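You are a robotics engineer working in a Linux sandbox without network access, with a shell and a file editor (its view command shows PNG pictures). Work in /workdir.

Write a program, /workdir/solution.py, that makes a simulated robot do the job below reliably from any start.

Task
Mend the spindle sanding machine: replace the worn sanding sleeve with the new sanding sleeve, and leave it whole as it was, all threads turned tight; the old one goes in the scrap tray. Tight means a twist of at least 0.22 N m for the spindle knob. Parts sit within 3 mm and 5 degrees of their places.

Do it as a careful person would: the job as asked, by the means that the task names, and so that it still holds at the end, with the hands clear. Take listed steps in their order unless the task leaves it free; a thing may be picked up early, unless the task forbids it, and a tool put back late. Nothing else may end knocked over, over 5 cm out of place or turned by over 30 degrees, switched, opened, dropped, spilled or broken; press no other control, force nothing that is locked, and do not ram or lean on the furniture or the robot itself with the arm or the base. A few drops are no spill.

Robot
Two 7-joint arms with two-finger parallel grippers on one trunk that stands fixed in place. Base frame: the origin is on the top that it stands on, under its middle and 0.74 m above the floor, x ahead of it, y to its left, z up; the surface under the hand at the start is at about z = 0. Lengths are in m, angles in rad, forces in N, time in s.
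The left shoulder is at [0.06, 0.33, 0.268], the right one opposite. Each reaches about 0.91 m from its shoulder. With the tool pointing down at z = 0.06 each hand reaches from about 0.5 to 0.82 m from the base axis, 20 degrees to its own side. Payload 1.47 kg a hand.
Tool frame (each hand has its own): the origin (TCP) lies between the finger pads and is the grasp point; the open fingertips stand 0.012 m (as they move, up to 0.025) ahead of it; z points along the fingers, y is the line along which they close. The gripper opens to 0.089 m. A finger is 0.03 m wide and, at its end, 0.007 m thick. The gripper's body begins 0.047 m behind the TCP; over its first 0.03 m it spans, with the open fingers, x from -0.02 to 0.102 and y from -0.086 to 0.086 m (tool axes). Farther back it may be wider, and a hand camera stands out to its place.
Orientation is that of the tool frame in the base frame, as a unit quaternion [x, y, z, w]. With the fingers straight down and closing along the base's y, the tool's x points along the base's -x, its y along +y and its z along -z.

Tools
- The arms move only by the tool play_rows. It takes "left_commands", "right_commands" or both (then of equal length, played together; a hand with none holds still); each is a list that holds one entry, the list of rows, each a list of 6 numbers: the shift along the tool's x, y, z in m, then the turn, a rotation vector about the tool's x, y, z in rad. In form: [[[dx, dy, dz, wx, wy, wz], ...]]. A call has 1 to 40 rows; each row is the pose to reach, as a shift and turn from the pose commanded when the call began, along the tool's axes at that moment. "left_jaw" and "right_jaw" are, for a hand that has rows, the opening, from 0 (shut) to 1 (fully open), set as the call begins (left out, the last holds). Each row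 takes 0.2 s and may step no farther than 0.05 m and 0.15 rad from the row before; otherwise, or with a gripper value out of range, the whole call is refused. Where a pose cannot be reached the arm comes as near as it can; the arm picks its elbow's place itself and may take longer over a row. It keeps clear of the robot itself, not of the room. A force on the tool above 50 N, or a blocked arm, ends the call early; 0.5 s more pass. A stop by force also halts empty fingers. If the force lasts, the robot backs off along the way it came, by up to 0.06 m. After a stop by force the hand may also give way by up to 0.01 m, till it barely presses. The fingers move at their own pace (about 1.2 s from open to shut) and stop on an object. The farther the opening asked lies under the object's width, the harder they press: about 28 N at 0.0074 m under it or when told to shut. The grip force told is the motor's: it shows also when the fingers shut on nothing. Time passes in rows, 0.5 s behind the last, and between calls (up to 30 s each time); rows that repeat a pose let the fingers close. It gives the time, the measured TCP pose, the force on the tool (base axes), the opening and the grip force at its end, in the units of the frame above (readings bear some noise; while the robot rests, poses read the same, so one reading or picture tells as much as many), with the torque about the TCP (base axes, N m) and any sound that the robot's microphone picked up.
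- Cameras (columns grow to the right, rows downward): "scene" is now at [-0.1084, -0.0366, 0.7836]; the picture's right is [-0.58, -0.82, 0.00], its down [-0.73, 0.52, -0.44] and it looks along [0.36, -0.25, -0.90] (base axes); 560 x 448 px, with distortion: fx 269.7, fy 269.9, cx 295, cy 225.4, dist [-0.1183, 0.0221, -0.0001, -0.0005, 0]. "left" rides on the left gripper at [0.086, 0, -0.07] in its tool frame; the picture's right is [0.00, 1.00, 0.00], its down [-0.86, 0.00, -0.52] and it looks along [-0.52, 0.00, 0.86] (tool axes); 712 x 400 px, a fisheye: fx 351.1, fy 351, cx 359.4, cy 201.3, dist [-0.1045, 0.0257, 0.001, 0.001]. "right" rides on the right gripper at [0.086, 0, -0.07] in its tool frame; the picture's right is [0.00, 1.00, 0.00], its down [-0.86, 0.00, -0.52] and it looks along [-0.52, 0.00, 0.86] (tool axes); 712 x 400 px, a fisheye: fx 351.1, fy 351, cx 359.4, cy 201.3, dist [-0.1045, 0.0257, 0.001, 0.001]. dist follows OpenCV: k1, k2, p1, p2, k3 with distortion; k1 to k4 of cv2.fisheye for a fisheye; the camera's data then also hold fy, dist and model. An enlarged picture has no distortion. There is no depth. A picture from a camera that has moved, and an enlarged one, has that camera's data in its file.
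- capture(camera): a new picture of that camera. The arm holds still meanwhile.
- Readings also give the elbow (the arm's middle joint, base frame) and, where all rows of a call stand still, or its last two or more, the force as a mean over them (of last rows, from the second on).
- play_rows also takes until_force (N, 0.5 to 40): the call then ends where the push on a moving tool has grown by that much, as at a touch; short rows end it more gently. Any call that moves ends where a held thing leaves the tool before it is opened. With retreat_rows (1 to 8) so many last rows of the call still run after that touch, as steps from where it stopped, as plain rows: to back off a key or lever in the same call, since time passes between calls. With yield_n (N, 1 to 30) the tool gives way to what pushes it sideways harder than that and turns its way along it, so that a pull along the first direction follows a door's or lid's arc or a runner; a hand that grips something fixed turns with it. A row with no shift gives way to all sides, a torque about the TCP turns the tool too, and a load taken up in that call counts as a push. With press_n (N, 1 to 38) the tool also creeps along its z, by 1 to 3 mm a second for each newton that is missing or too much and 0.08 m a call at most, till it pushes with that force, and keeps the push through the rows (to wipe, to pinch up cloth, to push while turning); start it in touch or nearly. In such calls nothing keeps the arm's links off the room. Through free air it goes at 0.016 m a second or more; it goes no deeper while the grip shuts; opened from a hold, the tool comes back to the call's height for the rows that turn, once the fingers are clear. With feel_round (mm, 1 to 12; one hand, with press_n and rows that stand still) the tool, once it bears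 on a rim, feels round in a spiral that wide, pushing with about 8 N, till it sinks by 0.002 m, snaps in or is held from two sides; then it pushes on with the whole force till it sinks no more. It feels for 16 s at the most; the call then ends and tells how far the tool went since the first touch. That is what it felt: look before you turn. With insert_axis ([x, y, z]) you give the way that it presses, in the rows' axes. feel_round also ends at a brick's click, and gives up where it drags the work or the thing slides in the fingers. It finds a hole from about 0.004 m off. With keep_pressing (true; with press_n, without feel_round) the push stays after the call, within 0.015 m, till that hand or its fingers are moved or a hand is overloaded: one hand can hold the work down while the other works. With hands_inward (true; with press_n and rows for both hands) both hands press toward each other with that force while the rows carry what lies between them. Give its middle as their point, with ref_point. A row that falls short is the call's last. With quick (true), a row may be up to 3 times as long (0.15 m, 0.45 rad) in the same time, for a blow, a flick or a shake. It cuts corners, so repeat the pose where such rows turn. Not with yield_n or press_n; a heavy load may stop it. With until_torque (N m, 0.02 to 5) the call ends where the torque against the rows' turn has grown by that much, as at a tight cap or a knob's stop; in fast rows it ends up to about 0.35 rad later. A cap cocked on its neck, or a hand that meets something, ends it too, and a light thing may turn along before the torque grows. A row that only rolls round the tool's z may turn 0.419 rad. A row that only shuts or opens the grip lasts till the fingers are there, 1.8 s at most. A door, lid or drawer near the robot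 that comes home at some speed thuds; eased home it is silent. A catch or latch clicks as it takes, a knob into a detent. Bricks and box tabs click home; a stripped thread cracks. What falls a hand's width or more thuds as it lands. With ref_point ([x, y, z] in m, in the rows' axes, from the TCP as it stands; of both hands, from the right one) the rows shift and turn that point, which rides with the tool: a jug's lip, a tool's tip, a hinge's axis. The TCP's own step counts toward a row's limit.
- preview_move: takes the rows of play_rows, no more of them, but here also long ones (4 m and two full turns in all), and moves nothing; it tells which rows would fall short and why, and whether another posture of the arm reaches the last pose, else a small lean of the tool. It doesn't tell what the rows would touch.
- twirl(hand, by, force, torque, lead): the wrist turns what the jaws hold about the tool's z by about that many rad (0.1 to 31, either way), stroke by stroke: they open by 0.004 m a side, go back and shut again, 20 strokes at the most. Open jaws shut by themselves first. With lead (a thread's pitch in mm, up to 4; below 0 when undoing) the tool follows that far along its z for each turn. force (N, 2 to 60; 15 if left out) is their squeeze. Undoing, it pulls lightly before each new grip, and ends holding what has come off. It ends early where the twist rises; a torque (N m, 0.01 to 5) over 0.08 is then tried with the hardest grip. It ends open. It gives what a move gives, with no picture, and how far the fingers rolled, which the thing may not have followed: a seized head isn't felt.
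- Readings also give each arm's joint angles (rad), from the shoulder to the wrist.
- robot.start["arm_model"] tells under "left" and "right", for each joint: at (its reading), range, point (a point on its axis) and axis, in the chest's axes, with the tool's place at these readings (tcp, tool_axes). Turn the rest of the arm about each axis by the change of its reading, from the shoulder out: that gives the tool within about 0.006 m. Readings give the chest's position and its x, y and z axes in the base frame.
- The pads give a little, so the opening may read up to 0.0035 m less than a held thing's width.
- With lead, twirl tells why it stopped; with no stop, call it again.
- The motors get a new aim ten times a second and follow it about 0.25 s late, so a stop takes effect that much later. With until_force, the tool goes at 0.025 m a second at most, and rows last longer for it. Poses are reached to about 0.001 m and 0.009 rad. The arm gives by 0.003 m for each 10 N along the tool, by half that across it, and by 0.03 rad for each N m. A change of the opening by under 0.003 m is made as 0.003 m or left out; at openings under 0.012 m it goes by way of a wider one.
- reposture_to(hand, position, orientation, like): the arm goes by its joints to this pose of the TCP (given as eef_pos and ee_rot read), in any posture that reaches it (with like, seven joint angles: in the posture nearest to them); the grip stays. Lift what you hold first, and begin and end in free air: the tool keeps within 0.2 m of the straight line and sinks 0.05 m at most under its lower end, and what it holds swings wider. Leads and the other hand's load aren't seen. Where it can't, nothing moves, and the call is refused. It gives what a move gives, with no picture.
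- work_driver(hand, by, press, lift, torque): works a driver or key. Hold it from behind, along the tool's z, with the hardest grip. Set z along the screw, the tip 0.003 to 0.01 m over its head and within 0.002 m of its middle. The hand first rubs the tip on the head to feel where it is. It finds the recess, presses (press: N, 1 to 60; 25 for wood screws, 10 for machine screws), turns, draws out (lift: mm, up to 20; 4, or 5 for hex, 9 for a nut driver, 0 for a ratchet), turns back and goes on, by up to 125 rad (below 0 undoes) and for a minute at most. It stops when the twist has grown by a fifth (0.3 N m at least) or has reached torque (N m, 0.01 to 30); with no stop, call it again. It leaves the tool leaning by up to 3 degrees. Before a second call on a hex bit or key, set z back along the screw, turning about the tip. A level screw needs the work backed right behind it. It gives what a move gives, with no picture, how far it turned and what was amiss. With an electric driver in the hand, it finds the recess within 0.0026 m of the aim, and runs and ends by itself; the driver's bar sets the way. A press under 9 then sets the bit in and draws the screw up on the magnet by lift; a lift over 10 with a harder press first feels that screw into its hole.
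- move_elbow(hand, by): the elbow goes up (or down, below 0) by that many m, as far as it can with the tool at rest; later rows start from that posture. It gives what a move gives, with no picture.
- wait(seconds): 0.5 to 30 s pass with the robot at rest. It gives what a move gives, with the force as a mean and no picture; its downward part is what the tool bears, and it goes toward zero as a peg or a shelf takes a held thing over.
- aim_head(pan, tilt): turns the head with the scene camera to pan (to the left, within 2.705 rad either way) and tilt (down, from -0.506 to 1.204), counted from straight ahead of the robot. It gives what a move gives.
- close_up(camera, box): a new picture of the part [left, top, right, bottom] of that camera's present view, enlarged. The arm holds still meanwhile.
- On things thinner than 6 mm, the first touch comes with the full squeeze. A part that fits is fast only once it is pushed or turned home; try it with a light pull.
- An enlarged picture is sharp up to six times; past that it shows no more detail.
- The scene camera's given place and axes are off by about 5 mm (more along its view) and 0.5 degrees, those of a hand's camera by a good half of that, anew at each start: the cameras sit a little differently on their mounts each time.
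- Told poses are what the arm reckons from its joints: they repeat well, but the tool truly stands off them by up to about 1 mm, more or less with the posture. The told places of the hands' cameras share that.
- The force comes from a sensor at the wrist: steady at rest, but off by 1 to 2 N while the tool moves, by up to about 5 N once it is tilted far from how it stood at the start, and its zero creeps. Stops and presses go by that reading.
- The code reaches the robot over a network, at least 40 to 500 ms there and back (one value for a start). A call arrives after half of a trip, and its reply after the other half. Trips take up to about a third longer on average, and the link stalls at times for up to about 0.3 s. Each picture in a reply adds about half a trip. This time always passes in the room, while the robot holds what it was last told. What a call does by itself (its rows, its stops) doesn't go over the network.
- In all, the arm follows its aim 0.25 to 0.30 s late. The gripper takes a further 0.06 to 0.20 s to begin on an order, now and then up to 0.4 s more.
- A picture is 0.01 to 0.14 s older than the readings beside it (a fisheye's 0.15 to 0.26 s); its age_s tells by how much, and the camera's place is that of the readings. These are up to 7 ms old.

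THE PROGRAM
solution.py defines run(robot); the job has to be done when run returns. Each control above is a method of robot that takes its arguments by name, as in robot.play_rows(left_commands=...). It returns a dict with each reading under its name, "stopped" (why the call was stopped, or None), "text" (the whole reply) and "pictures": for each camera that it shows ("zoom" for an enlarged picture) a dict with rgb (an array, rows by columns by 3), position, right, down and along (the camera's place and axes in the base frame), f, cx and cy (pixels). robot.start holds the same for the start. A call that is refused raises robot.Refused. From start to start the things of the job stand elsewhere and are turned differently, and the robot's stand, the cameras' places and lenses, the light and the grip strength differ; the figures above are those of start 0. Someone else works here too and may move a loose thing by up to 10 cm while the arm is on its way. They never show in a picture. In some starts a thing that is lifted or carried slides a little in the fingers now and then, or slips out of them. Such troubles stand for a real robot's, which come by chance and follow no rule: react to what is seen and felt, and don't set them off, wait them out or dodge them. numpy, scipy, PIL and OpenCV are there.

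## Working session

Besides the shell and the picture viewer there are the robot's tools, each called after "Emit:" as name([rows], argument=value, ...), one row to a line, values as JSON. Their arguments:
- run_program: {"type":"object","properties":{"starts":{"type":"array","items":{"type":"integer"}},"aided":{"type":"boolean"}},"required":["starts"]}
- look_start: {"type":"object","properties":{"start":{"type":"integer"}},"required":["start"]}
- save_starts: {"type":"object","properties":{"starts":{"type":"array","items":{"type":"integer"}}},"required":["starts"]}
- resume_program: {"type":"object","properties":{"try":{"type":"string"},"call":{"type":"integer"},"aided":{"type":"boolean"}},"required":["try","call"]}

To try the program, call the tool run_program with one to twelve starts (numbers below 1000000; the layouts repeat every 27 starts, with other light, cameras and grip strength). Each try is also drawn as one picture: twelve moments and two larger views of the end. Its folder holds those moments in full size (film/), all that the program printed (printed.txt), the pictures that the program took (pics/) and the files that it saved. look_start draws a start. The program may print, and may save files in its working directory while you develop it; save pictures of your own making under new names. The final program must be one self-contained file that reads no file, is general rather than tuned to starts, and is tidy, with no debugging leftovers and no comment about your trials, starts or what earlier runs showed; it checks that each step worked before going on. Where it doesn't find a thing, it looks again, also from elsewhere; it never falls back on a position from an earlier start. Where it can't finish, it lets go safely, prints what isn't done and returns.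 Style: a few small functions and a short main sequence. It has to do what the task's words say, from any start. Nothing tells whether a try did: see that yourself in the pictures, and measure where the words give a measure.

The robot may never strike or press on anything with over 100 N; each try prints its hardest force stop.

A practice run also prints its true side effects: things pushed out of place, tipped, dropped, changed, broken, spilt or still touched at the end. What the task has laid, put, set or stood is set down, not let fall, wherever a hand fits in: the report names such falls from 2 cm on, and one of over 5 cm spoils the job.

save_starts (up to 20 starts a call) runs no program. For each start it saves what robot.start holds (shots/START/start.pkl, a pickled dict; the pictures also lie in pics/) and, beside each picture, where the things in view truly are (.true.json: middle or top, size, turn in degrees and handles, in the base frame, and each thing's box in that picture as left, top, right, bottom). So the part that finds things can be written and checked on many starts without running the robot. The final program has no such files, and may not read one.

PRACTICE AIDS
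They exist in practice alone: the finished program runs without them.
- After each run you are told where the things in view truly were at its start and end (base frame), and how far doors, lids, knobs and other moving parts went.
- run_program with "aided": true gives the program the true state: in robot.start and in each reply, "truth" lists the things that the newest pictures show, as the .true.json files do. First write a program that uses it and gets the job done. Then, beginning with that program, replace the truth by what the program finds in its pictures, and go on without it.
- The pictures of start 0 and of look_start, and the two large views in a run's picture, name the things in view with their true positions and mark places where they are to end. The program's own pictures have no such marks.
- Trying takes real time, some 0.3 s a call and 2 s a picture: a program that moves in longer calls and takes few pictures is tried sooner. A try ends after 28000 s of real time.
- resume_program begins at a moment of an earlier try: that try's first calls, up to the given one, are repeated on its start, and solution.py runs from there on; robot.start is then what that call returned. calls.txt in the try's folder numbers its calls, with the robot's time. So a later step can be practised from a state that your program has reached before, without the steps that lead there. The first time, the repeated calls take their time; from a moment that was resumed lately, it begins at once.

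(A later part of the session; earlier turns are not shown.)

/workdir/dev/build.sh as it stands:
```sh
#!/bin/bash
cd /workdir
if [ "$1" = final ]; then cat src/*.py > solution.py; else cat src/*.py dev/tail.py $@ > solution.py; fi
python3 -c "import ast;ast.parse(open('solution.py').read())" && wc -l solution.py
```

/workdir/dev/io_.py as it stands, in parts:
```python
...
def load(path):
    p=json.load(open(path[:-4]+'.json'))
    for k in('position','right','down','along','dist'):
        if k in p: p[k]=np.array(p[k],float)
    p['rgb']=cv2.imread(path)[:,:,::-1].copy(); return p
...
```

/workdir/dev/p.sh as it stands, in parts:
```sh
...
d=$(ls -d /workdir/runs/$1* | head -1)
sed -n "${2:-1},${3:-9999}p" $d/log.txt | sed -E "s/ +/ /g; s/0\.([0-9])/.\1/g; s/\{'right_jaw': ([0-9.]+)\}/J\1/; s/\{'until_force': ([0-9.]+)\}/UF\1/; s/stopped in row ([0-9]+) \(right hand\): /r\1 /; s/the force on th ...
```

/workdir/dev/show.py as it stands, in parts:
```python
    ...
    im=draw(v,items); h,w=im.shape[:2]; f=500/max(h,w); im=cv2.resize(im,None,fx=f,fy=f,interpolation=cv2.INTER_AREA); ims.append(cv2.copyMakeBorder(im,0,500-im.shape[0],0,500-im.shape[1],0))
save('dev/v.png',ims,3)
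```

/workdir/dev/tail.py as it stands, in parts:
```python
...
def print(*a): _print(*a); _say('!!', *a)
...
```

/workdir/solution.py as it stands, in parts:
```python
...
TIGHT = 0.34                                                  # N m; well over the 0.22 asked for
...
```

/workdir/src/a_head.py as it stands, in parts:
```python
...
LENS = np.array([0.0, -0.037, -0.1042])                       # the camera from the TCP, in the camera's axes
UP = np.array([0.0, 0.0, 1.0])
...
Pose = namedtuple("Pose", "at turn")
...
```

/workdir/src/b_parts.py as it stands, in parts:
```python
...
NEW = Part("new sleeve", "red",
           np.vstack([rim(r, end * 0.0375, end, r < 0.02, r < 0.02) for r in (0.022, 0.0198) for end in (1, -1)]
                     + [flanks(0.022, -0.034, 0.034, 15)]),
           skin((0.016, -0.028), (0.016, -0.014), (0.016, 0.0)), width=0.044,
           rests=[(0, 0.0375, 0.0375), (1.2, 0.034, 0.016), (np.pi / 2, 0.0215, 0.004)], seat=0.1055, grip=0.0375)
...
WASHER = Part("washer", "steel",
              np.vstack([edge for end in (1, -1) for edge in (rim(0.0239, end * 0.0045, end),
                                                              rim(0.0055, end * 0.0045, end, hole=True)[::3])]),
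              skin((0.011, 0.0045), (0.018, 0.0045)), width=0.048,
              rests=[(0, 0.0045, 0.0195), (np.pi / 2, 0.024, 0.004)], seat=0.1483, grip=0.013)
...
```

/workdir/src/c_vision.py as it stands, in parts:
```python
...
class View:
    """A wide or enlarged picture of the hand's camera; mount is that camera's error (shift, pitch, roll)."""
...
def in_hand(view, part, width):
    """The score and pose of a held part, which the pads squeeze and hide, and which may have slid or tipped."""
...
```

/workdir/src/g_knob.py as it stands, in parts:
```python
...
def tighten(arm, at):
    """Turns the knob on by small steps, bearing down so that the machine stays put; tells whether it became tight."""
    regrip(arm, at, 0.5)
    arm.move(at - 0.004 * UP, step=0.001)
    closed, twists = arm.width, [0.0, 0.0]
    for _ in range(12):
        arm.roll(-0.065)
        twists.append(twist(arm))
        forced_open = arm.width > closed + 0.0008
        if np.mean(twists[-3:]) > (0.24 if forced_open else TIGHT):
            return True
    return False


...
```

View /workdir/runs/063_start126/film.png

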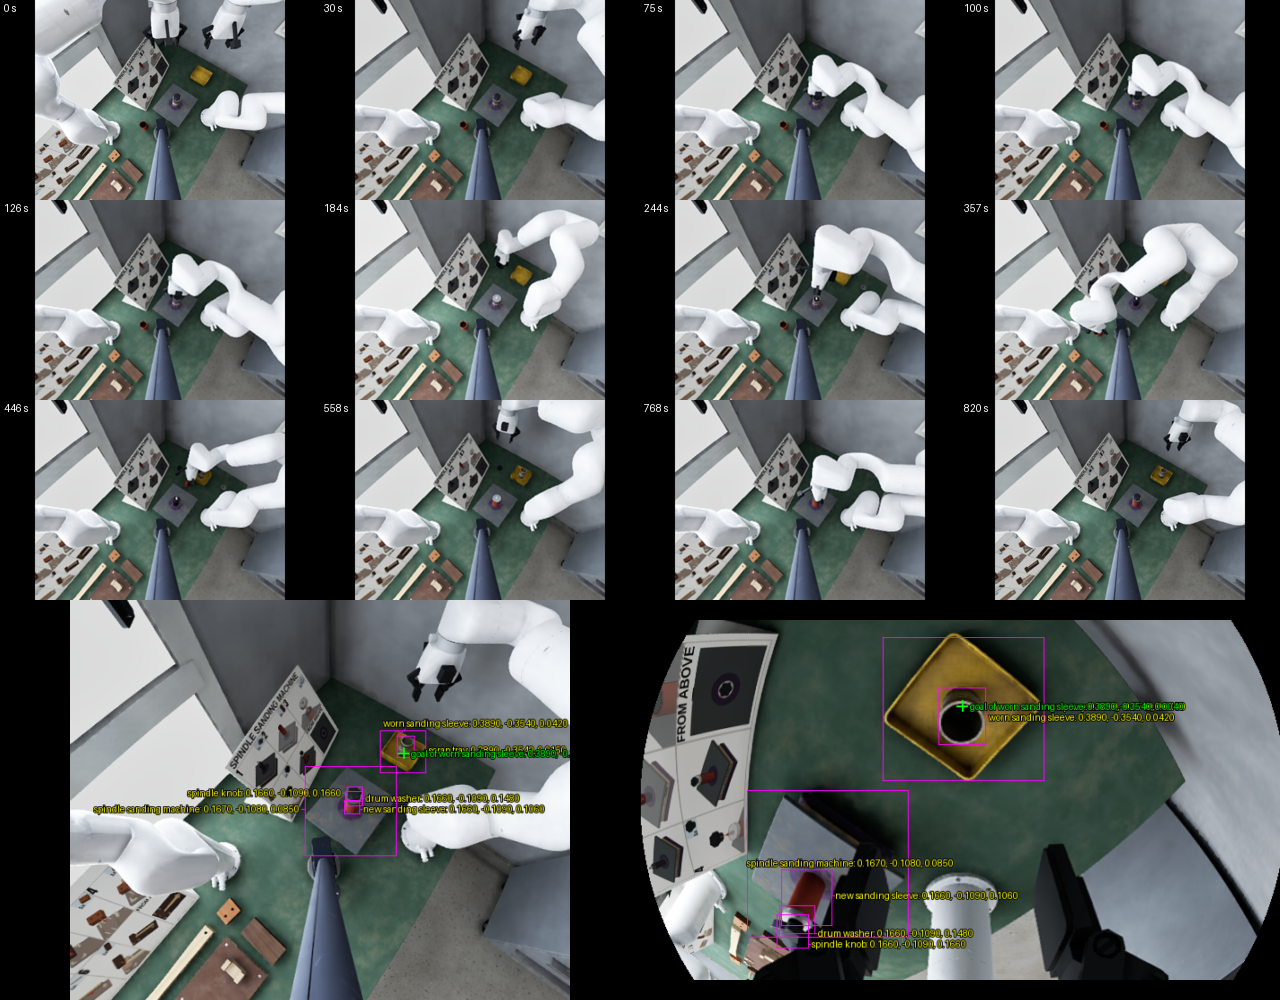

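```bash
cd /workdir; for s in 116 118 121 126; do echo == $s; ls runs/063_start$s/pics | grep png | tr '\n' ' ' | sed 's/.png//g; s/_right/r/g; s/_zoom/z/g'; echo; done; python3 - <<'E'
import glob,json,numpy as np
for s in (116,118,121,126):
    print(s)
    out=[]
    for f in sorted(glob.glob(f'/workdir/runs/063_start{s}/pics/*_right.json')):
        j=json.load(open(f)); ax=np.column_stack([j[k] for k in ('right','down','along')]); p=np.array(j['position'])-ax@[0,-.037,-.1042]
        out.append(f"{f.split('/')[-1][:3]}:{p[0]:.2f},{p[1]:.2f},{p[2]:.2f}")
    print(' '.join(out))
E
```

```text
== 116
000_left 000r 000_scene 006r 008r 010r 013r 015r 018r 022r 024r 027r 029r 030z 033r 035r 125r 136r 137z 139r 141r 149r 160r 161z 163r 166r 174r 178r 187r 188z 191r 193r 194z 199r 200z 208r 210r 219r 221r 224r 225z 230r 231z 239r 240z 241r 243r 244z 249r 250z 258r 260r 266r 268r 271r 272z 277r 278z 285r 287r 293r 296r 431r 433r 436r 437z 440r 
== 118
000_left 000r 000_scene 006r 008r 010r 013r 015r 018r 022r 024r 027r 030r 031z 034r 036r 127r 138r 139z 141r 143r 153r 163r 164z 166r 169r 177r 181r 190r 191z 194r 197r 198z 203r 204z 208r 209z 210r 213r 214z 235r 236z 244r 246r 253r 255r 258r 259z 264r 265z 272r 274r 281r 283r 286r 287z 291r 292z 300r 302r 308r 310r 446r 448r 451r 452z 454r 
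== 121
000_left 000r 000_scene 006r 008r 010r 013r 015r 018r 022r 024r 027r 029r 030z 033r 035r 124r 135r 136z 139r 141r 149r 159r 160z 163r 165r 173r 177r 186r 187z 190r 192r 193z 198r 199z 207r 209r 216r 218r 221r 222z 227r 228z 235r 237r 246r 257r 258z 262r 263z 271r 273r 279r 281r 284r 285z 290r 291z 298r 301r 307r 309r 453r 455r 458r 459z 462r 
== 126
000_left 000r 000_scene 006r 008r 010r 013r 015r 018r 022r 024r 026r 029r 030z 033r 035r 126r 137r 138z 140r 142r 150r 160r 161z 164r 166r 174r 178r 188r 189z 192r 194r 195z 200r 201z 210r 211z 220r 221z 229r 231r 240r 251r 252z 256r 257z 265r 267r 274r 276r 279r 280z 284r 285z 293r 295r 301r 303r 306r 307z 312r 313z 320r 322r 329r 331r 465r 467r 470r 471z 474r 
116
000:0.55,-0.33,0.36 006:0.33,-0.26,0.38 008:0.24,-0.19,0.30 010:0.24,-0.19,0.30 013:0.24,-0.19,0.21 015:0.24,-0.19,0.21 018:0.24,-0.19,0.21 022:0.33,-0.26,0.38 024:0.23,-0.52,0.30 027:0.33,-0.26,0.38 029:0.13,0.00,0.30 033:0.24,-0.19,0.30 035:0.24,-0.19,0.22 125:0.33,0.01,0.26 136:0.33,0.01,0.30 139:0.24,-0.19,0.30 141:0.24,-0.19,0.22 149:0.39,-0.44,0.26 160:0.39,-0.44,0.30 163:0.24,-0.19,0.30 166:0.24,-0.19,0.22 174:0.23,-0.52,0.26 178:0.23,-0.52,0.16 187:0.23,-0.53,0.30 191:0.23,-0.52,0.30 193:0.12,0.00,0.30 199:0.13,0.00,0.14 208:0.24,-0.19,0.26 210:0.24,-0.19,0.27 219:0.24,-0.19,0.30 221:0.24,-0.19,0.22 224:0.39,-0.44,0.30 230:0.39,-0.44,0.09 239:0.39,-0.44,0.30 241:0.39,-0.44,0.30 243:0.35,-0.51,0.30 249:0.35,-0.52,0.09 258:0.24,-0.19,0.26 260:0.24,-0.19,0.21 266:0.24,-0.19,0.30 268:0.24,-0.19,0.22 271:0.33,0.01,0.30 277:0.33,0.01,0.10 285:0.24,-0.19,0.26 287:0.24,-0.19,0.23 293:0.24,-0.19,0.30 296:0.24,-0.19,0.22 431:0.24,-0.19,0.30 433:0.24,-0.19,0.22 436:0.22,-0.53,0.30 440:0.23,-0.52,0.30
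118
000:0.33,-0.33,0.36 006:0.33,-0.26,0.38 008:0.25,-0.20,0.30 010:0.24,-0.20,0.30 013:0.24,-0.20,0.21 015:0.24,-0.20,0.21 018:0.24,-0.20,0.21 022:0.33,-0.26,0.38 024:0.22,-0.52,0.30 027:0.33,-0.26,0.38 030:0.19,0.17,0.30 034:0.24,-0.20,0.30 036:0.24,-0.20,0.22 127:0.27,0.04,0.26 138:0.27,0.04,0.30 141:0.24,-0.20,0.30 143:0.24,-0.20,0.22 153:0.39,-0.41,0.26 163:0.39,-0.41,0.30 166:0.24,-0.20,0.30 169:0.24,-0.20,0.22 177:0.22,-0.53,0.26 181:0.22,-0.53,0.16 190:0.22,-0.53,0.30 194:0.22,-0.53,0.30 197:0.19,0.17,0.30 203:0.19,0.17,0.14 208:0.19,0.17,0.30 210:0.19,0.17,0.30 213:0.09,0.17,0.30 235:0.09,0.17,0.14 244:0.24,-0.20,0.26 246:0.24,-0.20,0.27 253:0.24,-0.20,0.30 255:0.24,-0.20,0.22 258:0.39,-0.41,0.30 264:0.39,-0.41,0.09 272:0.24,-0.20,0.26 274:0.24,-0.20,0.21 281:0.24,-0.20,0.30 283:0.24,-0.20,0.22 286:0.27,0.04,0.30 291:0.27,0.04,0.10 300:0.24,-0.20,0.26 302:0.24,-0.20,0.23 308:0.24,-0.20,0.30 310:0.24,-0.20,0.22 446:0.24,-0.20,0.30 448:0.24,-0.20,0.22 451:0.22,-0.53,0.30 454:0.22,-0.53,0.30
121
000:0.55,-0.33,0.36 006:0.33,-0.26,0.38 008:0.24,-0.19,0.30 010:0.24,-0.19,0.30 013:0.24,-0.19,0.21 015:0.24,-0.19,0.21 018:0.24,-0.19,0.21 022:0.33,-0.26,0.38 024:0.23,-0.51,0.30 027:0.33,-0.26,0.38 029:0.20,0.03,0.30 033:0.24,-0.19,0.30 035:0.24,-0.19,0.22 124:0.39,-0.41,0.26 135:0.39,-0.41,0.30 139:0.24,-0.19,0.30 141:0.24,-0.19,0.22 149:0.33,0.07,0.26 159:0.33,0.07,0.30 163:0.24,-0.19,0.30 165:0.24,-0.19,0.22 173:0.22,-0.52,0.26 177:0.22,-0.52,0.16 186:0.23,-0.52,0.30 190:0.23,-0.52,0.30 192:0.21,0.03,0.30 198:0.21,0.03,0.14 207:0.24,-0.19,0.26 209:0.24,-0.19,0.27 216:0.24,-0.19,0.30 218:0.24,-0.19,0.22 221:0.33,0.07,0.30 227:0.33,0.07,0.09 235:0.24,-0.19,0.26 237:0.24,-0.19,0.21 246:0.21,0.04,0.26 257:0.21,0.04,0.30 262:0.21,0.04,0.09 271:0.24,-0.19,0.26 273:0.24,-0.19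,0.21 279:0.24,-0.19,0.30 281:0.24,-0.19,0.22 284:0.39,-0.41,0.30 290:0.39,-0.41,0.10 298:0.24,-0.19,0.26 301:0.24,-0.19,0.22 307:0.24,-0.19,0.30 309:0.24,-0.19,0.22 453:0.24,-0.19,0.30 455:0.24,-0.19,0.22 458:0.22,-0.52,0.30 462:0.23,-0.52,0.30
126
000:0.27,-0.28,0.43 006:0.33,-0.26,0.38 008:0.16,-0.10,0.30 010:0.17,-0.11,0.30 013:0.17,-0.11,0.21 015:0.17,-0.11,0.21 018:0.16,-0.11,0.21 022:0.33,-0.26,0.38 024:0.38,-0.36,0.30 026:0.33,-0.26,0.38 029:0.06,0.11,0.30 033:0.17,-0.11,0.30 035:0.17,-0.11,0.22 126:0.48,-0.20,0.26 137:0.48,-0.20,0.30 140:0.17,-0.11,0.30 142:0.17,-0.11,0.22 150:0.27,-0.50,0.26 160:0.27,-0.50,0.30 164:0.17,-0.11,0.30 166:0.17,-0.11,0.22 174:0.39,-0.35,0.26 178:0.39,-0.35,0.16 188:0.39,-0.35,0.30 192:0.39,-0.35,0.30 194:0.06,0.11,0.30 200:0.06,0.10,0.14 210:0.04,0.12,0.30 220:0.02,0.14,0.14 229:0.17,-0.11,0.26 231:0.17,-0.11,0.27 240:0.33,-0.23,0.26 251:0.33,-0.23,0.30 256:0.33,-0.23,0.14 265:0.17,-0.11,0.26 267:0.17,-0.11,0.27 274:0.17,-0.11,0.30 276:0.17,-0.11,0.22 279:0.27,-0.50,0.30 284:0.27,-0.50,0.09 293:0.17,-0.11,0.26 295:0.17,-0.11,0.21 301:0.17,-0.11,0.30 303:0.17,-0.11,0.22 306:0.48,-0.20,0.30 312:0.48,-0.20,0.10 320:0.17,-0.11,0.26 322:0.17,-0.11,0.22 329:0.17,-0.11,0.30 331:0.17,-0.11,0.22 465:0.17,-0.11,0.30 467:0.17,-0.11,0.22 470:0.39,-0.35,0.30 474:0.39,-0.36,0.30
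```

```bash
cd /workdir; python3 - <<'E'
import cv2,numpy as np
def g(s,n,k):
    im=cv2.imread(f'/workdir/runs/063_start{s}/pics/{n:03d}_{k}.png'); h,w=im.shape[:2]; sc=min(520/w,300/h); im=cv2.resize(im,None,fx=sc,fy=sc,interpolation=cv2.INTER_AREA)
    im=cv2.copyMakeBorder(im,0,300-im.shape[0],0,520-im.shape[1],0); cv2.putText(im,f'{s} {n} {k}',(4,16),0,.55,(0,255,255),1); return im
rows=[[(116,230,'right'),(116,239,'right'),(116,243,'right')],[(118,197,'right'),(118,203,'right'),(118,208,'right')],[(126,200,'right'),(126,210,'right'),(126,220,'right')],[(126,231,'right'),(126,240,'right'),(126,267,'right')],[(121,237,'right'),(121,246,'right'),(121,273,'right')]]
cv2.imwrite('dev/v.png',np.vstack([np.hstack([g(*x) for x in r]) for r in rows]))
E
```

```text
(no output)
```

View /workdir/dev/v.png

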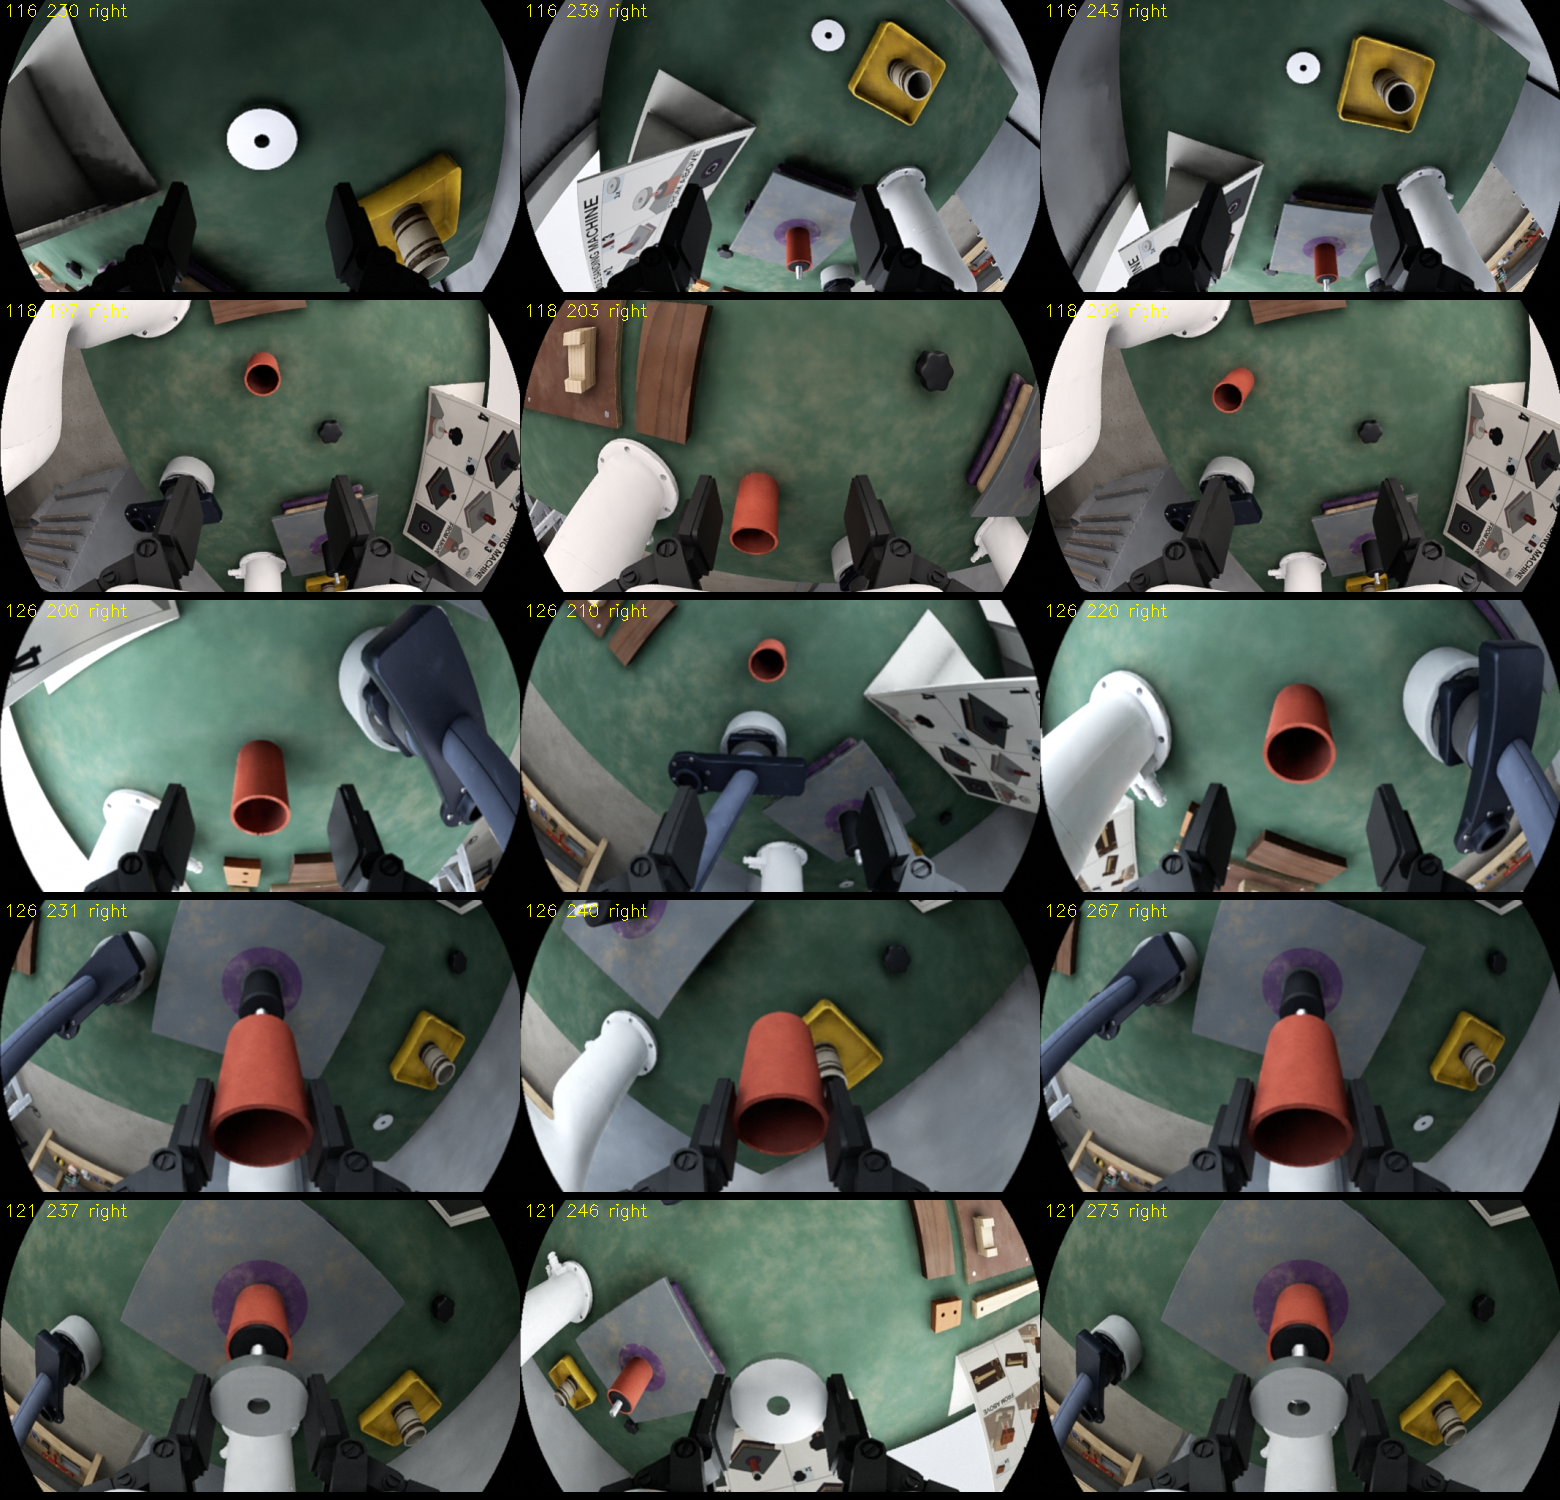

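```bash
cd /workdir; cat > dev/t48.py <<'E'
exec(open('dev/lib.py').read())
for s,part,w,ns in ((126,NEW,.042,(229,231,240,265,267)),(121,WASHER,.0475,(235,237,246,271,273))):
    for n in ns:
        pic=load(f'runs/063_start{s}/pics/{n:03d}_right.png'); ax=np.column_stack([pic[k] for k in ('right','down','along')])
        turn=Rot.from_matrix(ax@np.array([[0,1,0],[-.856,0,-.516],[-.516,0,.856]])); tool=Pose(np.array(pic['position'])-ax@LENS,turn)
        sc,p=in_hand(View(pic,tool,np.zeros(5)),part,w)
        print(s,n,round(sc,2),(turn.inv().apply(p.at-tool.at)*1e3-[0,0,part.grip*1e3]).round(1),np.degrees(turn.inv().apply(p.turn.apply(UP))[:2]).round(1))
E
python3 dev/t48.py; sed -n '195,215p' runs/063_start126/calls.txt | tr '\n' ';'
```

```text
126 229 0.84 [ 2.3 -0.9 -5.7] [-0.8 -0. ]
126 231 0.83 [ 2.2 -1.  -5.8] [-0.7 -0. ]
126 240 0.82 [ 0.3 -1.2  1.9] [-0.6 -0. ]
126 265 0.84 [ 2.3 -0.8 -5.7] [-0.6 -0. ]
126 267 0.83 [ 2.2 -0.8 -5.7] [-0.6 -0. ]
121 235 0.73 [-0.  -1.8  8.9] [-0.2 -0. ]
121 237 0.75 [ 0.1 -1.8  8.7] [-0.3 -0. ]
121 246 0.78 [-0.5 -2.   8.3] [13.6 -0. ]
121 271 0.73 [-0.7 -1.8  8.5] [-0.3 -0. ]
121 273 0.73 [-0.7 -1.8  8.5] [-0.2 -0. ]
195 405.5 s capture;196 408.6 s play_rows;197 415.8 s play_rows;198 424.0 s play_rows;199 425.4 s play_rows;200 430.3 s play_rows;201 431.9 s play_rows;202 434.1 s play_rows;203 434.2 s capture;204 434.4 s preview_move;205 435.4 s play_rows;206 442.9 s play_rows;207 445.2 s play_rows;208 446.4 s play_rows;209 448.1 s play_rows;210 449.1 s play_rows;211 450.7 s play_rows;212 453.6 s play_rows;213 453.7 s capture;214 453.9 s close_up;215 458.2 s preview_move;
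```

```bash
cd /workdir; dev/build.sh
```

```text
1086 solution.py
```

Emit:
run_program(starts=[121,126], aided=true)

```text
start 121: the program ran to its end; ended at 700 s after 376 calls; force stops 0; side effects: none; picture: runs/064_start121/film.png
truly, at the start (base frame, m): new sanding sleeve middle [0.206, 0.031, 0.038], turned -124.0 degrees; drum washer middle [0.24, -0.195, 0.149], turned -90.0 degrees; spindle knob middle [0.24, -0.195, 0.166], turned -90.0 degrees; worn sanding sleeve middle [0.24, -0.195, 0.106], turned -90.0 degrees; sleeve tray top [0.225, -0.525, 0.004], turned -88.0 degrees; sander leaflet middle [0.554, -0.115, 0.133], turned -82.0 degrees; spindle sanding machine middle [0.241, -0.195, 0.085], turned -90.0 degrees; mallet core block middle [0.348, 0.282, 0.01], turned -96.0 degrees
truly, at the end (base frame, m): new sanding sleeve middle [0.241, -0.194, 0.106], turned -27.0 degrees; drum washer middle [0.241, -0.195, 0.148], turned -159.0 degrees; spindle knob middle [0.24, -0.195, 0.166], turned 41.0 degrees; worn sanding sleeve middle [0.225, -0.525, 0.042], turned 113.0 degrees; sleeve tray top [0.225, -0.525, 0.004], turned -88.0 degrees; scrap tray middle [0.225, -0.525, 0.015], turned -88.0 degrees; spindle sanding machine middle [0.242, -0.195, 0.085], turned -90.0 degrees
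The new sleeve is fitted, the knob is tight and the worn sleeve is in the tray.

start 126: the program ran to its end; ended at 715 s after 389 calls; force stops 0; side effects: none; picture: runs/064_start126/film.png
truly, at the start (base frame, m): new sanding sleeve middle [0.059, 0.105, 0.038], turned -41.0 degrees; drum washer middle [0.166, -0.11, 0.149], turned -45.0 degrees; spindle knob middle [0.166, -0.11, 0.166], turned -45.0 degrees; worn sanding sleeve middle [0.166, -0.11, 0.106], turned -45.0 degrees; sleeve tray top [0.389, -0.354, 0.004], turned -43.0 degrees; sander leaflet middle [0.394, 0.065, 0.133], turned -31.0 degrees; spindle sanding machine middle [0.167, -0.109, 0.085], turned -45.0 degrees; scrap tray middle [0.389, -0.354, 0.015], turned -43.0 degrees
truly, at the end (base frame, m): new sanding sleeve middle [0.166, -0.109, 0.106], turned 71.0 degrees; drum washer middle [0.166, -0.109, 0.148], turned 32.0 degrees; spindle knob middle [0.166, -0.109, 0.166], turned 123.0 degrees; worn sanding sleeve middle [0.39, -0.352, 0.042], turned -79.0 degrees; sleeve tray top [0.389, -0.354, 0.004], turned -43.0 degrees; scrap tray middle [0.389, -0.354, 0.015], turned -43.0 degrees; spindle sanding machine middle [0.167, -0.108, 0.085], turned -45.0 degrees
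The new sleeve is fitted, the knob is tight and the worn sleeve is in the tray.
```

```bash
cd /workdir; for s in 121 126; do echo "=== $s"; awk '/== fit/{p=1} /== fetch|== screw/{p=0} p' runs/064_start$s/log.txt | sed -E "s/ +/ /g; s/0\.([0-9])/.\1/g; s/ q=.*g=[0-9.]+//; s/stopped in row ([0-9]+) \(right hand\): the force on the tool changed.*/r\1 force/" | cut -c1-170 | head -42; grep -- "-> twist\|mount" runs/064_start$s/log.txt | grep -v STATE | tr '\n' ' '; echo; done
```

```text
=== 121
== fit new sleeve t=36.1
 #171 play6 t=361.9 p=[.2062 .0314 .2613] yaw=-1.062 z=[.002 .003] F=[.3, -.6, .2] T=.0 w=.0428 
 #172 play15 t=365.6 p=[ .2403 -.1954 .2609] yaw=.641 z=[-.003 .003] F=[.1, -.5, .1] T=.0 w=.0428 
 #173 capture HELD [.8 .3 1.4]/0 new [.241, -.195, .222]/0 drum[.33, .07, .005]/0 spin[.391, -.409, .013]/0 worn[.225, -.525, .042]/0
 * examine machine .79 [ .24 -.1947 .068 ] tilt=0 hd=-.00 (.0s)
 #174 play2 t=366.9 p=[ .2407 -.1945 .2693] yaw=.639 z=[-.004 .001] F=[.2, -.8, .1] T=.0 w=.0428 
 #175 capture HELD [ .7 -.1 .8]/0 new [.241, -.194, .231]/0 drum[.33, .07, .005]/0 spin[.391, -.409, .013]/0 worn[.225, -.525, .042]/0
 * measure machine .79 [ .2401 -.1947 .068 ] tilt=0 hd=.00 (.0s)
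 * in_hand new sleeve .81 [ .2402 -.1948 .2294] tilt=1 hd=.64 rel=[-.5 .1 2.4] tip=[-1. -0.] (.0s)
 #176 play10 {'until_force': 8} t=369.8 p=[ .241 -.1944 .2257] yaw=.641 z=[-.004 .001] F=[.6, -.1, .3] T=.0 w=.0428 
 #177 play40 {'until_force': 10} t=374.1 p=[ .2411 -.1942 .1935] yaw=.639 z=[-.004 .001] F=[-.7, -1.3, .3] T=.0 w=.0428 STOP r18 force
 #178 play1 {'press_n': 8, 'feel_round': 4} t=379.5 p=[ .2397 -.1954 .1439] yaw=.643 z=[.004 .008] F=[.3, -.1, .7] T=.0 w=.0436 STOP stopped in row 1 (right hand): it san
 #179 play4 {'until_force': 10} t=381.0 p=[ .2399 -.1954 .1439] yaw=.641 z=[.004 .008] F=[.1, -.5, .9] T=.0 w=.0436 STOP r4 force
 #180 play1 {'right_jaw': .74} t=382.2 p=[ .2399 -.1953 .1439] yaw=.641 z=[.004 .008] F=[.4, -.2, .6] T=.0 w=.0655 
 #181 play5 t=383.9 p=[ .2405 -.1951 .2995] yaw=.641 z=[0. 0.] F=[.4, -.6, .4] T=.0 w=.0655 
 #182 play2 t=384.9 p=[ .2404 -.1948 .2997] yaw=.641 z=[0. 0.] F=[.1, -.5, .2] T=-.02 w=.0655 
 #183 capture new [.24, -.195, .106]/0 drum[.33, .07, .005]/0 spin[.391, -.409, .013]/0 worn[.225, -.525, .042]/0
 * examine machine .79 [ .2404 -.1941 .068 ] tilt=0 hd=-.01 (.1s)
 #184 play3 t=386.4 p=[ .2403 -.1943 .2202] yaw=.641 z=[0. 0.] F=[.7, -.6, .1] T=.0 w=.0655 
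 #185 capture new [.24, -.195, .106]/0 drum[.33, .07, .005]/0 spin[.391, -.409, .013]/0 worn[.225, -.525, .042]/0
 * measure machine .80 [ .2402 -.1948 .068 ] tilt=0 hd=.00 (.0s)
 * on_spindle new sleeve .76 [ .2396 -.1951 .1037] tilt=0 hd=.00 (.0s)
== fit washer t=41.5
 #199 play7 t=412.6 p=[.3292 .0703 .2605] yaw=1.045 z=[ .001 -.002] F=[.3, -.2, -.1] T=.0 w=.0472 
 #200 play9 t=415.0 p=[ .2405 -.1937 .2604] yaw=.649 z=[-.003 -.005] F=[.7, -.5, .4] T=.0 w=.0472 
 #201 capture HELD [ .9 -.3 6.4]/0 new [.24, -.195, .106]/0 drum[.241, -.193, .241]/0 spin[.391, -.409, .013]/0 worn[.225, -.525, .042]/0
 * examine machine .79 [ .2401 -.1949 .068 ] tilt=0 hd=.04 (.0s)
 #202 play3 t=416.6 p=[ .2403 -.1948 .2118] yaw=.652 z=[-.002 -.007] F=[.6, -.6, .1] T=.0 w=.0472 
 #203 capture HELD [.5 .5 5.8]/0 new [.24, -.195, .106]/0 drum[.241, -.195, .193]/0 spin[.391, -.409, .013]/0 worn[.225, -.525, .042]/0
 * measure machine .81 [ .24 -.1948 .068 ] tilt=0 hd=.00 (.0s)
 * in_hand washer .75 [ .2405 -.1948 .1922] tilt=0 hd=.65 rel=[ .3 -0. 6.6] tip=[-.3 -0. ] (.0s)
 #204 play4 {'until_force': 8} t=418.3 p=[ .2404 -.1951 .1983] yaw=.652 z=[-.002 -.007] F=[.3, -.3, .1] T=.0 w=.0472 
 #205 play20 {'until_force': 4} t=42.1 p=[ .2407 -.1949 .192 ] yaw=.652 z=[-.002 -.007] F=[-.2, -.2, .0] T=.0 w=.0472 STOP r6 force
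 #206 play1 {'press_n': 8, 'feel_round': 4} t=423.7 p=[ .2404 -.195 .1673] yaw=.649 z=[ .009 -.003] F=[.2, -.4, .9] T=.0 w=.0464 STOP stopped in row 1 (right hand): it sa
 #207 play4 {'until_force': 4} t=424.9 p=[ .2407 -.1948 .1673] yaw=.649 z=[ .009 -.003] F=[-.1, -.2, .7] T=.0 w=.0464 STOP r3 force
 #208 play1 {'right_jaw': .79} t=426.3 p=[ .2407 -.1947 .1673] yaw=.649 z=[ .009 -.003] F=[.0, -.2, .3] T=.0 w=.0697 
 #209 play5 t=428.0 p=[ .2403 -.1949 .2995] yaw=.652 z=[ .003 -.003] F=[.4, -.2, .3] T=.0 w=.0697 
 #210 play2 t=429.0 p=[ .2406 -.195 .2998] yaw=.643 z=[-.007 .002] F=[.2, -.2, .4] T=.0 w=.0697 
 #211 capture new [.241, -.195, .106]/0 drum[.241, -.195, .149]/0 spin[.391, -.409, .013]/0 worn[.225, -.525, .042]/0
 * examine machine .78 [ .2404 -.1946 .068 ] tilt=0 hd=-.01 (.0s)
 #212 play3 t=43.5 p=[ .2403 -.1951 .22 ] yaw=.643 z=[.001 .003] F=[.3, -.2, .4] T=.01 w=.0697 
 #213 capture new [.241, -.195, .106]/0 drum[.241, -.195, .149]/0 spin[.391, -.409, .013]/0 worn[.225, -.525, .042]/0
   mount [ 1.6247  0.8147 -1.9472  2.3967  3.938 ]   #305 play11 {'until_torque': 0.15} t=600.5 p=[ 0.2402 -0.1951  0.183 ] yaw=2.655 z=[-0.004  0.001] F=[1.0, 2.3, 0.4] T=0.16 w=0.0364 q=[0.3, -0.9, -0.2] e=0.49 g=27.5 STOP stopped in row 2 (right hand): the torque grew by the amount asked; the commanded pose is now the measured one     -> twist 0.0575    -> twist 0.14    -> twist 0.14875    -> twist 0.25125    -> twist 0.38375000000000004    -> twist 0.40874999999999995 
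=== 126
== fit new sleeve t=359.8
 #173 play6 t=361.6 p=[.0588 .1057 .26 ] yaw=-.778 z=[-.003 .003] F=[.0, -.2, -.4] T=-.01 w=.0429 
 #174 play16 t=365.5 p=[ .1668 -.1092 .2596] yaw=1.119 z=[-.004 -.005] F=[-.4, -.2, .0] T=.0 w=.0424 
 #175 capture HELD [.5 .1 .1]/1 new [.167, -.109, .222]/1 drum[.27, -.499, .005]/0 spin[.419, -.17, .013]/0 worn[.39, -.352, .042]/0
 * examine machine .79 [ .1667 -.1092 .068 ] tilt=0 hd=.00 (.0s)
 #176 play2 t=366.8 p=[ .1665 -.1099 .2685] yaw=1.117 z=[-.004 -.005] F=[-.4, -.1, -.5] T=-.01 w=.0424 
 #177 capture HELD [ .8 -.8 -0. ]/1 new [.166, -.109, .231]/1 drum[.27, -.499, .005]/0 spin[.419, -.17, .013]/0 worn[.39, -.352, .042]/0
 * measure machine .80 [ .1667 -.1089 .068 ] tilt=0 hd=.00 (.0s)
 * in_hand new sleeve .85 [ .1665 -.1099 .2307] tilt=0 hd=1.12 rel=[.3 .1 .3] tip=[-.5 -0. ] (.0s)
 #178 play11 {'until_force': 8} t=369.9 p=[ .1666 -.1093 .2229] yaw=1.117 z=[-.004 -.005] F=[-.6, -.2, -.5] T=.0 w=.0424 
 #179 play40 {'until_force': 10} t=375.4 p=[ .1666 -.1093 .1763] yaw=1.117 z=[-.004 -.005] F=[-.8, -.7, -.7] T=.0 w=.0424 STOP r24 force
 #180 play1 {'press_n': 8, 'feel_round': 4} t=379.7 p=[ .166 -.1103 .143 ] yaw=1.117 z=[0. 0.] F=[-.9, -.3, .7] T=.0 w=.0432 STOP stopped in row 1 (right hand): it sank a
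 #181 play4 {'until_force': 10} t=381.1 p=[ .1664 -.1095 .1429] yaw=1.117 z=[.002 .001] F=[-.6, -.1, -.5] T=.0 w=.0432 STOP r4 force
 #182 play1 {'right_jaw': .74} t=382.3 p=[ .1663 -.1095 .1428] yaw=1.117 z=[.002 .001] F=[-.6, -.2, -.5] T=.0 w=.0656 
 #183 play5 t=383.9 p=[ .1662 -.1096 .2996] yaw=1.117 z=[.002 .004] F=[-.5, -.5, -.3] T=-.01 w=.0656 
 #184 play2 t=385.0 p=[ .1673 -.1099 .3009] yaw=1.117 z=[.001 .003] F=[-.4, -.2, -.2] T=.0 w=.0656 
 #185 capture new [.166, -.11, .106]/0 drum[.27, -.499, .005]/0 spin[.419, -.17, .013]/0 worn[.39, -.352, .042]/0
 * examine machine .79 [ .1665 -.109 .068 ] tilt=0 hd=.03 (.0s)
 #186 play4 t=386.7 p=[ .1668 -.1097 .2195] yaw=1.119 z=[.001 .003] F=[-.6, -.1, -.3] T=.0 w=.0656 
 #187 capture new [.166, -.11, .106]/0 drum[.27, -.499, .005]/0 spin[.419, -.17, .013]/0 worn[.39, -.352, .042]/0
 * measure machine .79 [ .1666 -.1089 .068 ] tilt=0 hd=.00 (.0s)
 * on_spindle new sleeve .74 [ .1665 -.1094 .1051] tilt=0 hd=.00 (.0s)
== fit washer t=412.6
 #201 play7 t=414.6 p=[ .2697 -.4999 .26 ] yaw=-.789 z=[-.002 .001] F=[-.9, -.1, -1.0] T=.01 w=.048 
 #202 play16 t=418.4 p=[ .1656 -.1094 .2598] yaw=1.122 z=[ 0. -.004] F=[-.4, -.2, -.3] T=.01 w=.048 
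 #203 capture HELD [-.7 -.3 6.8]/0 new [.166, -.11, .106]/0 drum[.165, -.11, .24]/0 spin[.419, -.17, .013]/0 worn[.39, -.352, .042]/0
 * examine machine .78 [ .1666 -.1091 .068 ] tilt=0 hd=-.01 (.0s)
 #204 play3 t=419.9 p=[ .166 -.1099 .2106] yaw=1.120 z=[ .003 -.005] F=[-.7, -.3, -.8] T=.01 w=.048 
 #205 capture HELD [-0. -.1 6.6]/0 new [.166, -.11, .106]/0 drum[.166, -.11, .191]/0 spin[.419, -.17, .013]/0 worn[.39, -.352, .042]/0
 * measure machine .80 [ .1667 -.1092 .068 ] tilt=0 hd=.00 (.0s)
 * in_hand washer .70 [ .1663 -.11 .1907] tilt=0 hd=1.12 rel=[.1 .2 6.9] tip=[ 0. -0.] (.0s)
 #206 play4 {'until_force': 8} t=421.6 p=[ .1663 -.1087 .198 ] yaw=1.120 z=[ .003 -.005] F=[-.7, -.2, -.9] T=.01 w=.048 
 #207 play20 {'until_force': 4} t=425.7 p=[ .1663 -.1096 .1685] yaw=1.120 z=[ 0. -.004] F=[-.9, -.8, .3] T=.01 w=.048 STOP r17 force
 #208 play1 {'right_jaw': .79} t=427.1 p=[ .1662 -.1096 .1684] yaw=1.120 z=[ 0. -.004] F=[-.7, -.5, -.1] T=.01 w=.0701 
 #209 play5 t=428.7 p=[ .1654 -.1091 .2994] yaw=1.122 z=[ .006 -.001] F=[-.8, -.4, -.3] T=.0 w=.0701 
 #210 play2 t=429.7 p=[ .1658 -.1086 .2997] yaw=1.122 z=[ .006 -.001] F=[-.7, -.4, -.3] T=.0 w=.0701 
 #211 capture new [.166, -.11, .106]/0 drum[.166, -.11, .149]/0 spin[.419, -.17, .013]/0 worn[.39, -.352, .042]/0
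 * examine machine .77 [ .1667 -.1089 .068 ] tilt=0 hd=.00 (.0s)
 #212 play3 t=431.2 p=[ .1663 -.1086 .2206] yaw=1.122 z=[ .004 -.002] F=[-.7, -.4, -.5] T=.01 w=.0701 
 #213 capture new [.166, -.11, .106]/0 drum[.166, -.11, .149]/0 spin[.419, -.17, .013]/0 worn[.39, -.352, .042]/0
 * measure machine .79 [ .1665 -.109 .068 ] tilt=0 hd=.00 (.0s)
 * on_spindle washer .72 [ .1664 -.1092 .1494] tilt=0 hd=.00 (.0s)
   mount [ 0.9973 -1.4124  6.518  -0.3758 -0.1076]   #300 play11 {'until_torque': 0.15} t=596.0 p=[ 0.1661 -0.1087  0.1843] yaw=-0.006 z=[-0.008  0.002] F=[0.2, 0.4, -0.1] T=0.06 w=0.0365 q=[-0.5, -0.9, 0.5] e=0.49 g=28.2 STOP stopped in row 11 (right hand): the torque grew by the amount asked; the commanded pose is now the measured one     -> twist 0.060000000000000005    -> twist 0.10375000000000001    -> twist 0.14375    -> twist 0.25375000000000003    -> twist 0.30875    -> twist 0.32875000000000004    -> twist 0.3025    -> twist 0.63875 
```

```bash
cd /workdir; python3 - <<'E'
def sub(f,a,b):
    s=open(f).read(); assert s.count(a)==1,(f,a,s.count(a)); open(f,'w').write(s.replace(a,b))
sub('src/g_knob.py','''        forced_open = arm.width > closed + 0.0008
        if np.mean(twists[-3:]) > (0.24 if forced_open else TIGHT):
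''','''        lasting, forced_open = np.mean(twists[-3:]), arm.width > closed + 0.0008
        if lasting > (0.24 if forced_open else TIGHT):
            print(f"The knob takes a twist of {lasting:.2f} N m.")
''')
E
dev/build.sh final; awk 'length>120' solution.py; diff old/solution_063.py solution.py; grep -n "open(\|truth\|import" solution.py; grep -n "#" solution.py | cut -c1-140; cp solution.py old/solution_065.py
```

```text
1020 solution.py
927,928c927,929
<         forced_open = arm.width > closed + 0.0008
<         if np.mean(twists[-3:]) > (0.24 if forced_open else TIGHT):
---
>         lasting, forced_open = np.mean(twists[-3:]), arm.width > closed + 0.0008
>         if lasting > (0.24 if forced_open else TIGHT):
>             print(f"The knob takes a twist of {lasting:.2f} N m.")
2:from collections import namedtuple
4:import cv2
5:import numpy as np
6:from scipy.optimize import least_squares
7:from scipy.spatial.transform import Rotation as Rot
10:TABLE_Z, TRAY_Z, STUD_Z, DRUM_Z = 0.068, 0.004, 0.169, 0.143  # tops of the table, the tray's floor, the stud, the drum
11:TRAVEL_Z, CARRY_Z = 0.30, 0.26                                # the tool's height on its way, empty and loaded
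12:AHEAD, WRIST_ROLL = 0.57, 2.6                                 # how far the hand goes forward, and turns from outward
13:FINGERTIP, OPEN, ROOM = 0.024, 0.089, 0.022                   # tip past the TCP, full opening, play round a part
14:BY_RIM = 0.012                                                # how far off its middle a part can still be gripped
15:PITCH, THREAD, LOBE = 0.0015, 0.009, np.pi / 3                # the knob's thread, its length, and the knob's lobes
16:TIGHT = 0.34                                                  # N m; well over the 0.22 asked for
17:SEEN, SURE = 0.3, 0.48                                        # scores of a likely and of a certain match
18:SOFT_EDGE = 4.3                                               # pixels from which a shadow's edge shows as soft
19:LENS = np.array([0.0, -0.037, -0.1042])                       # the camera from the TCP, in the camera's axes
74:# ---------------------------------------------------------------- the parts
75:# An edge is a row of samples: point, tangent, the normals of the two faces that meet there,
76:# and whether it is sharp (seen whenever a face is) or round (seen only as a silhouette).
109:# rests are the ways a part can lie, upright first: its tilt, the height of its middle, and that of the TCP over it.
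110:# On the spindle its middle is at seat, and the TCP higher by grip. blocks are (radius, z) discs that hide its edges.
170:# ---------------------------------------------------------------- seeing
389:# ---------------------------------------------------------------- the arm
560:# ---------------------------------------------------------------- finding things and room
563:# Points of the fingertips, and of the gripper's body and the wrist, in the tool's frame.
724:# ---------------------------------------------------------------- handling parts
757:    if part is not WASHER or tilt_of(pose) < 0.1:  # On its edge, it only mirrors the bench from there.
874:# ---------------------------------------------------------------- the knob
961:# ---------------------------------------------------------------- the job
```

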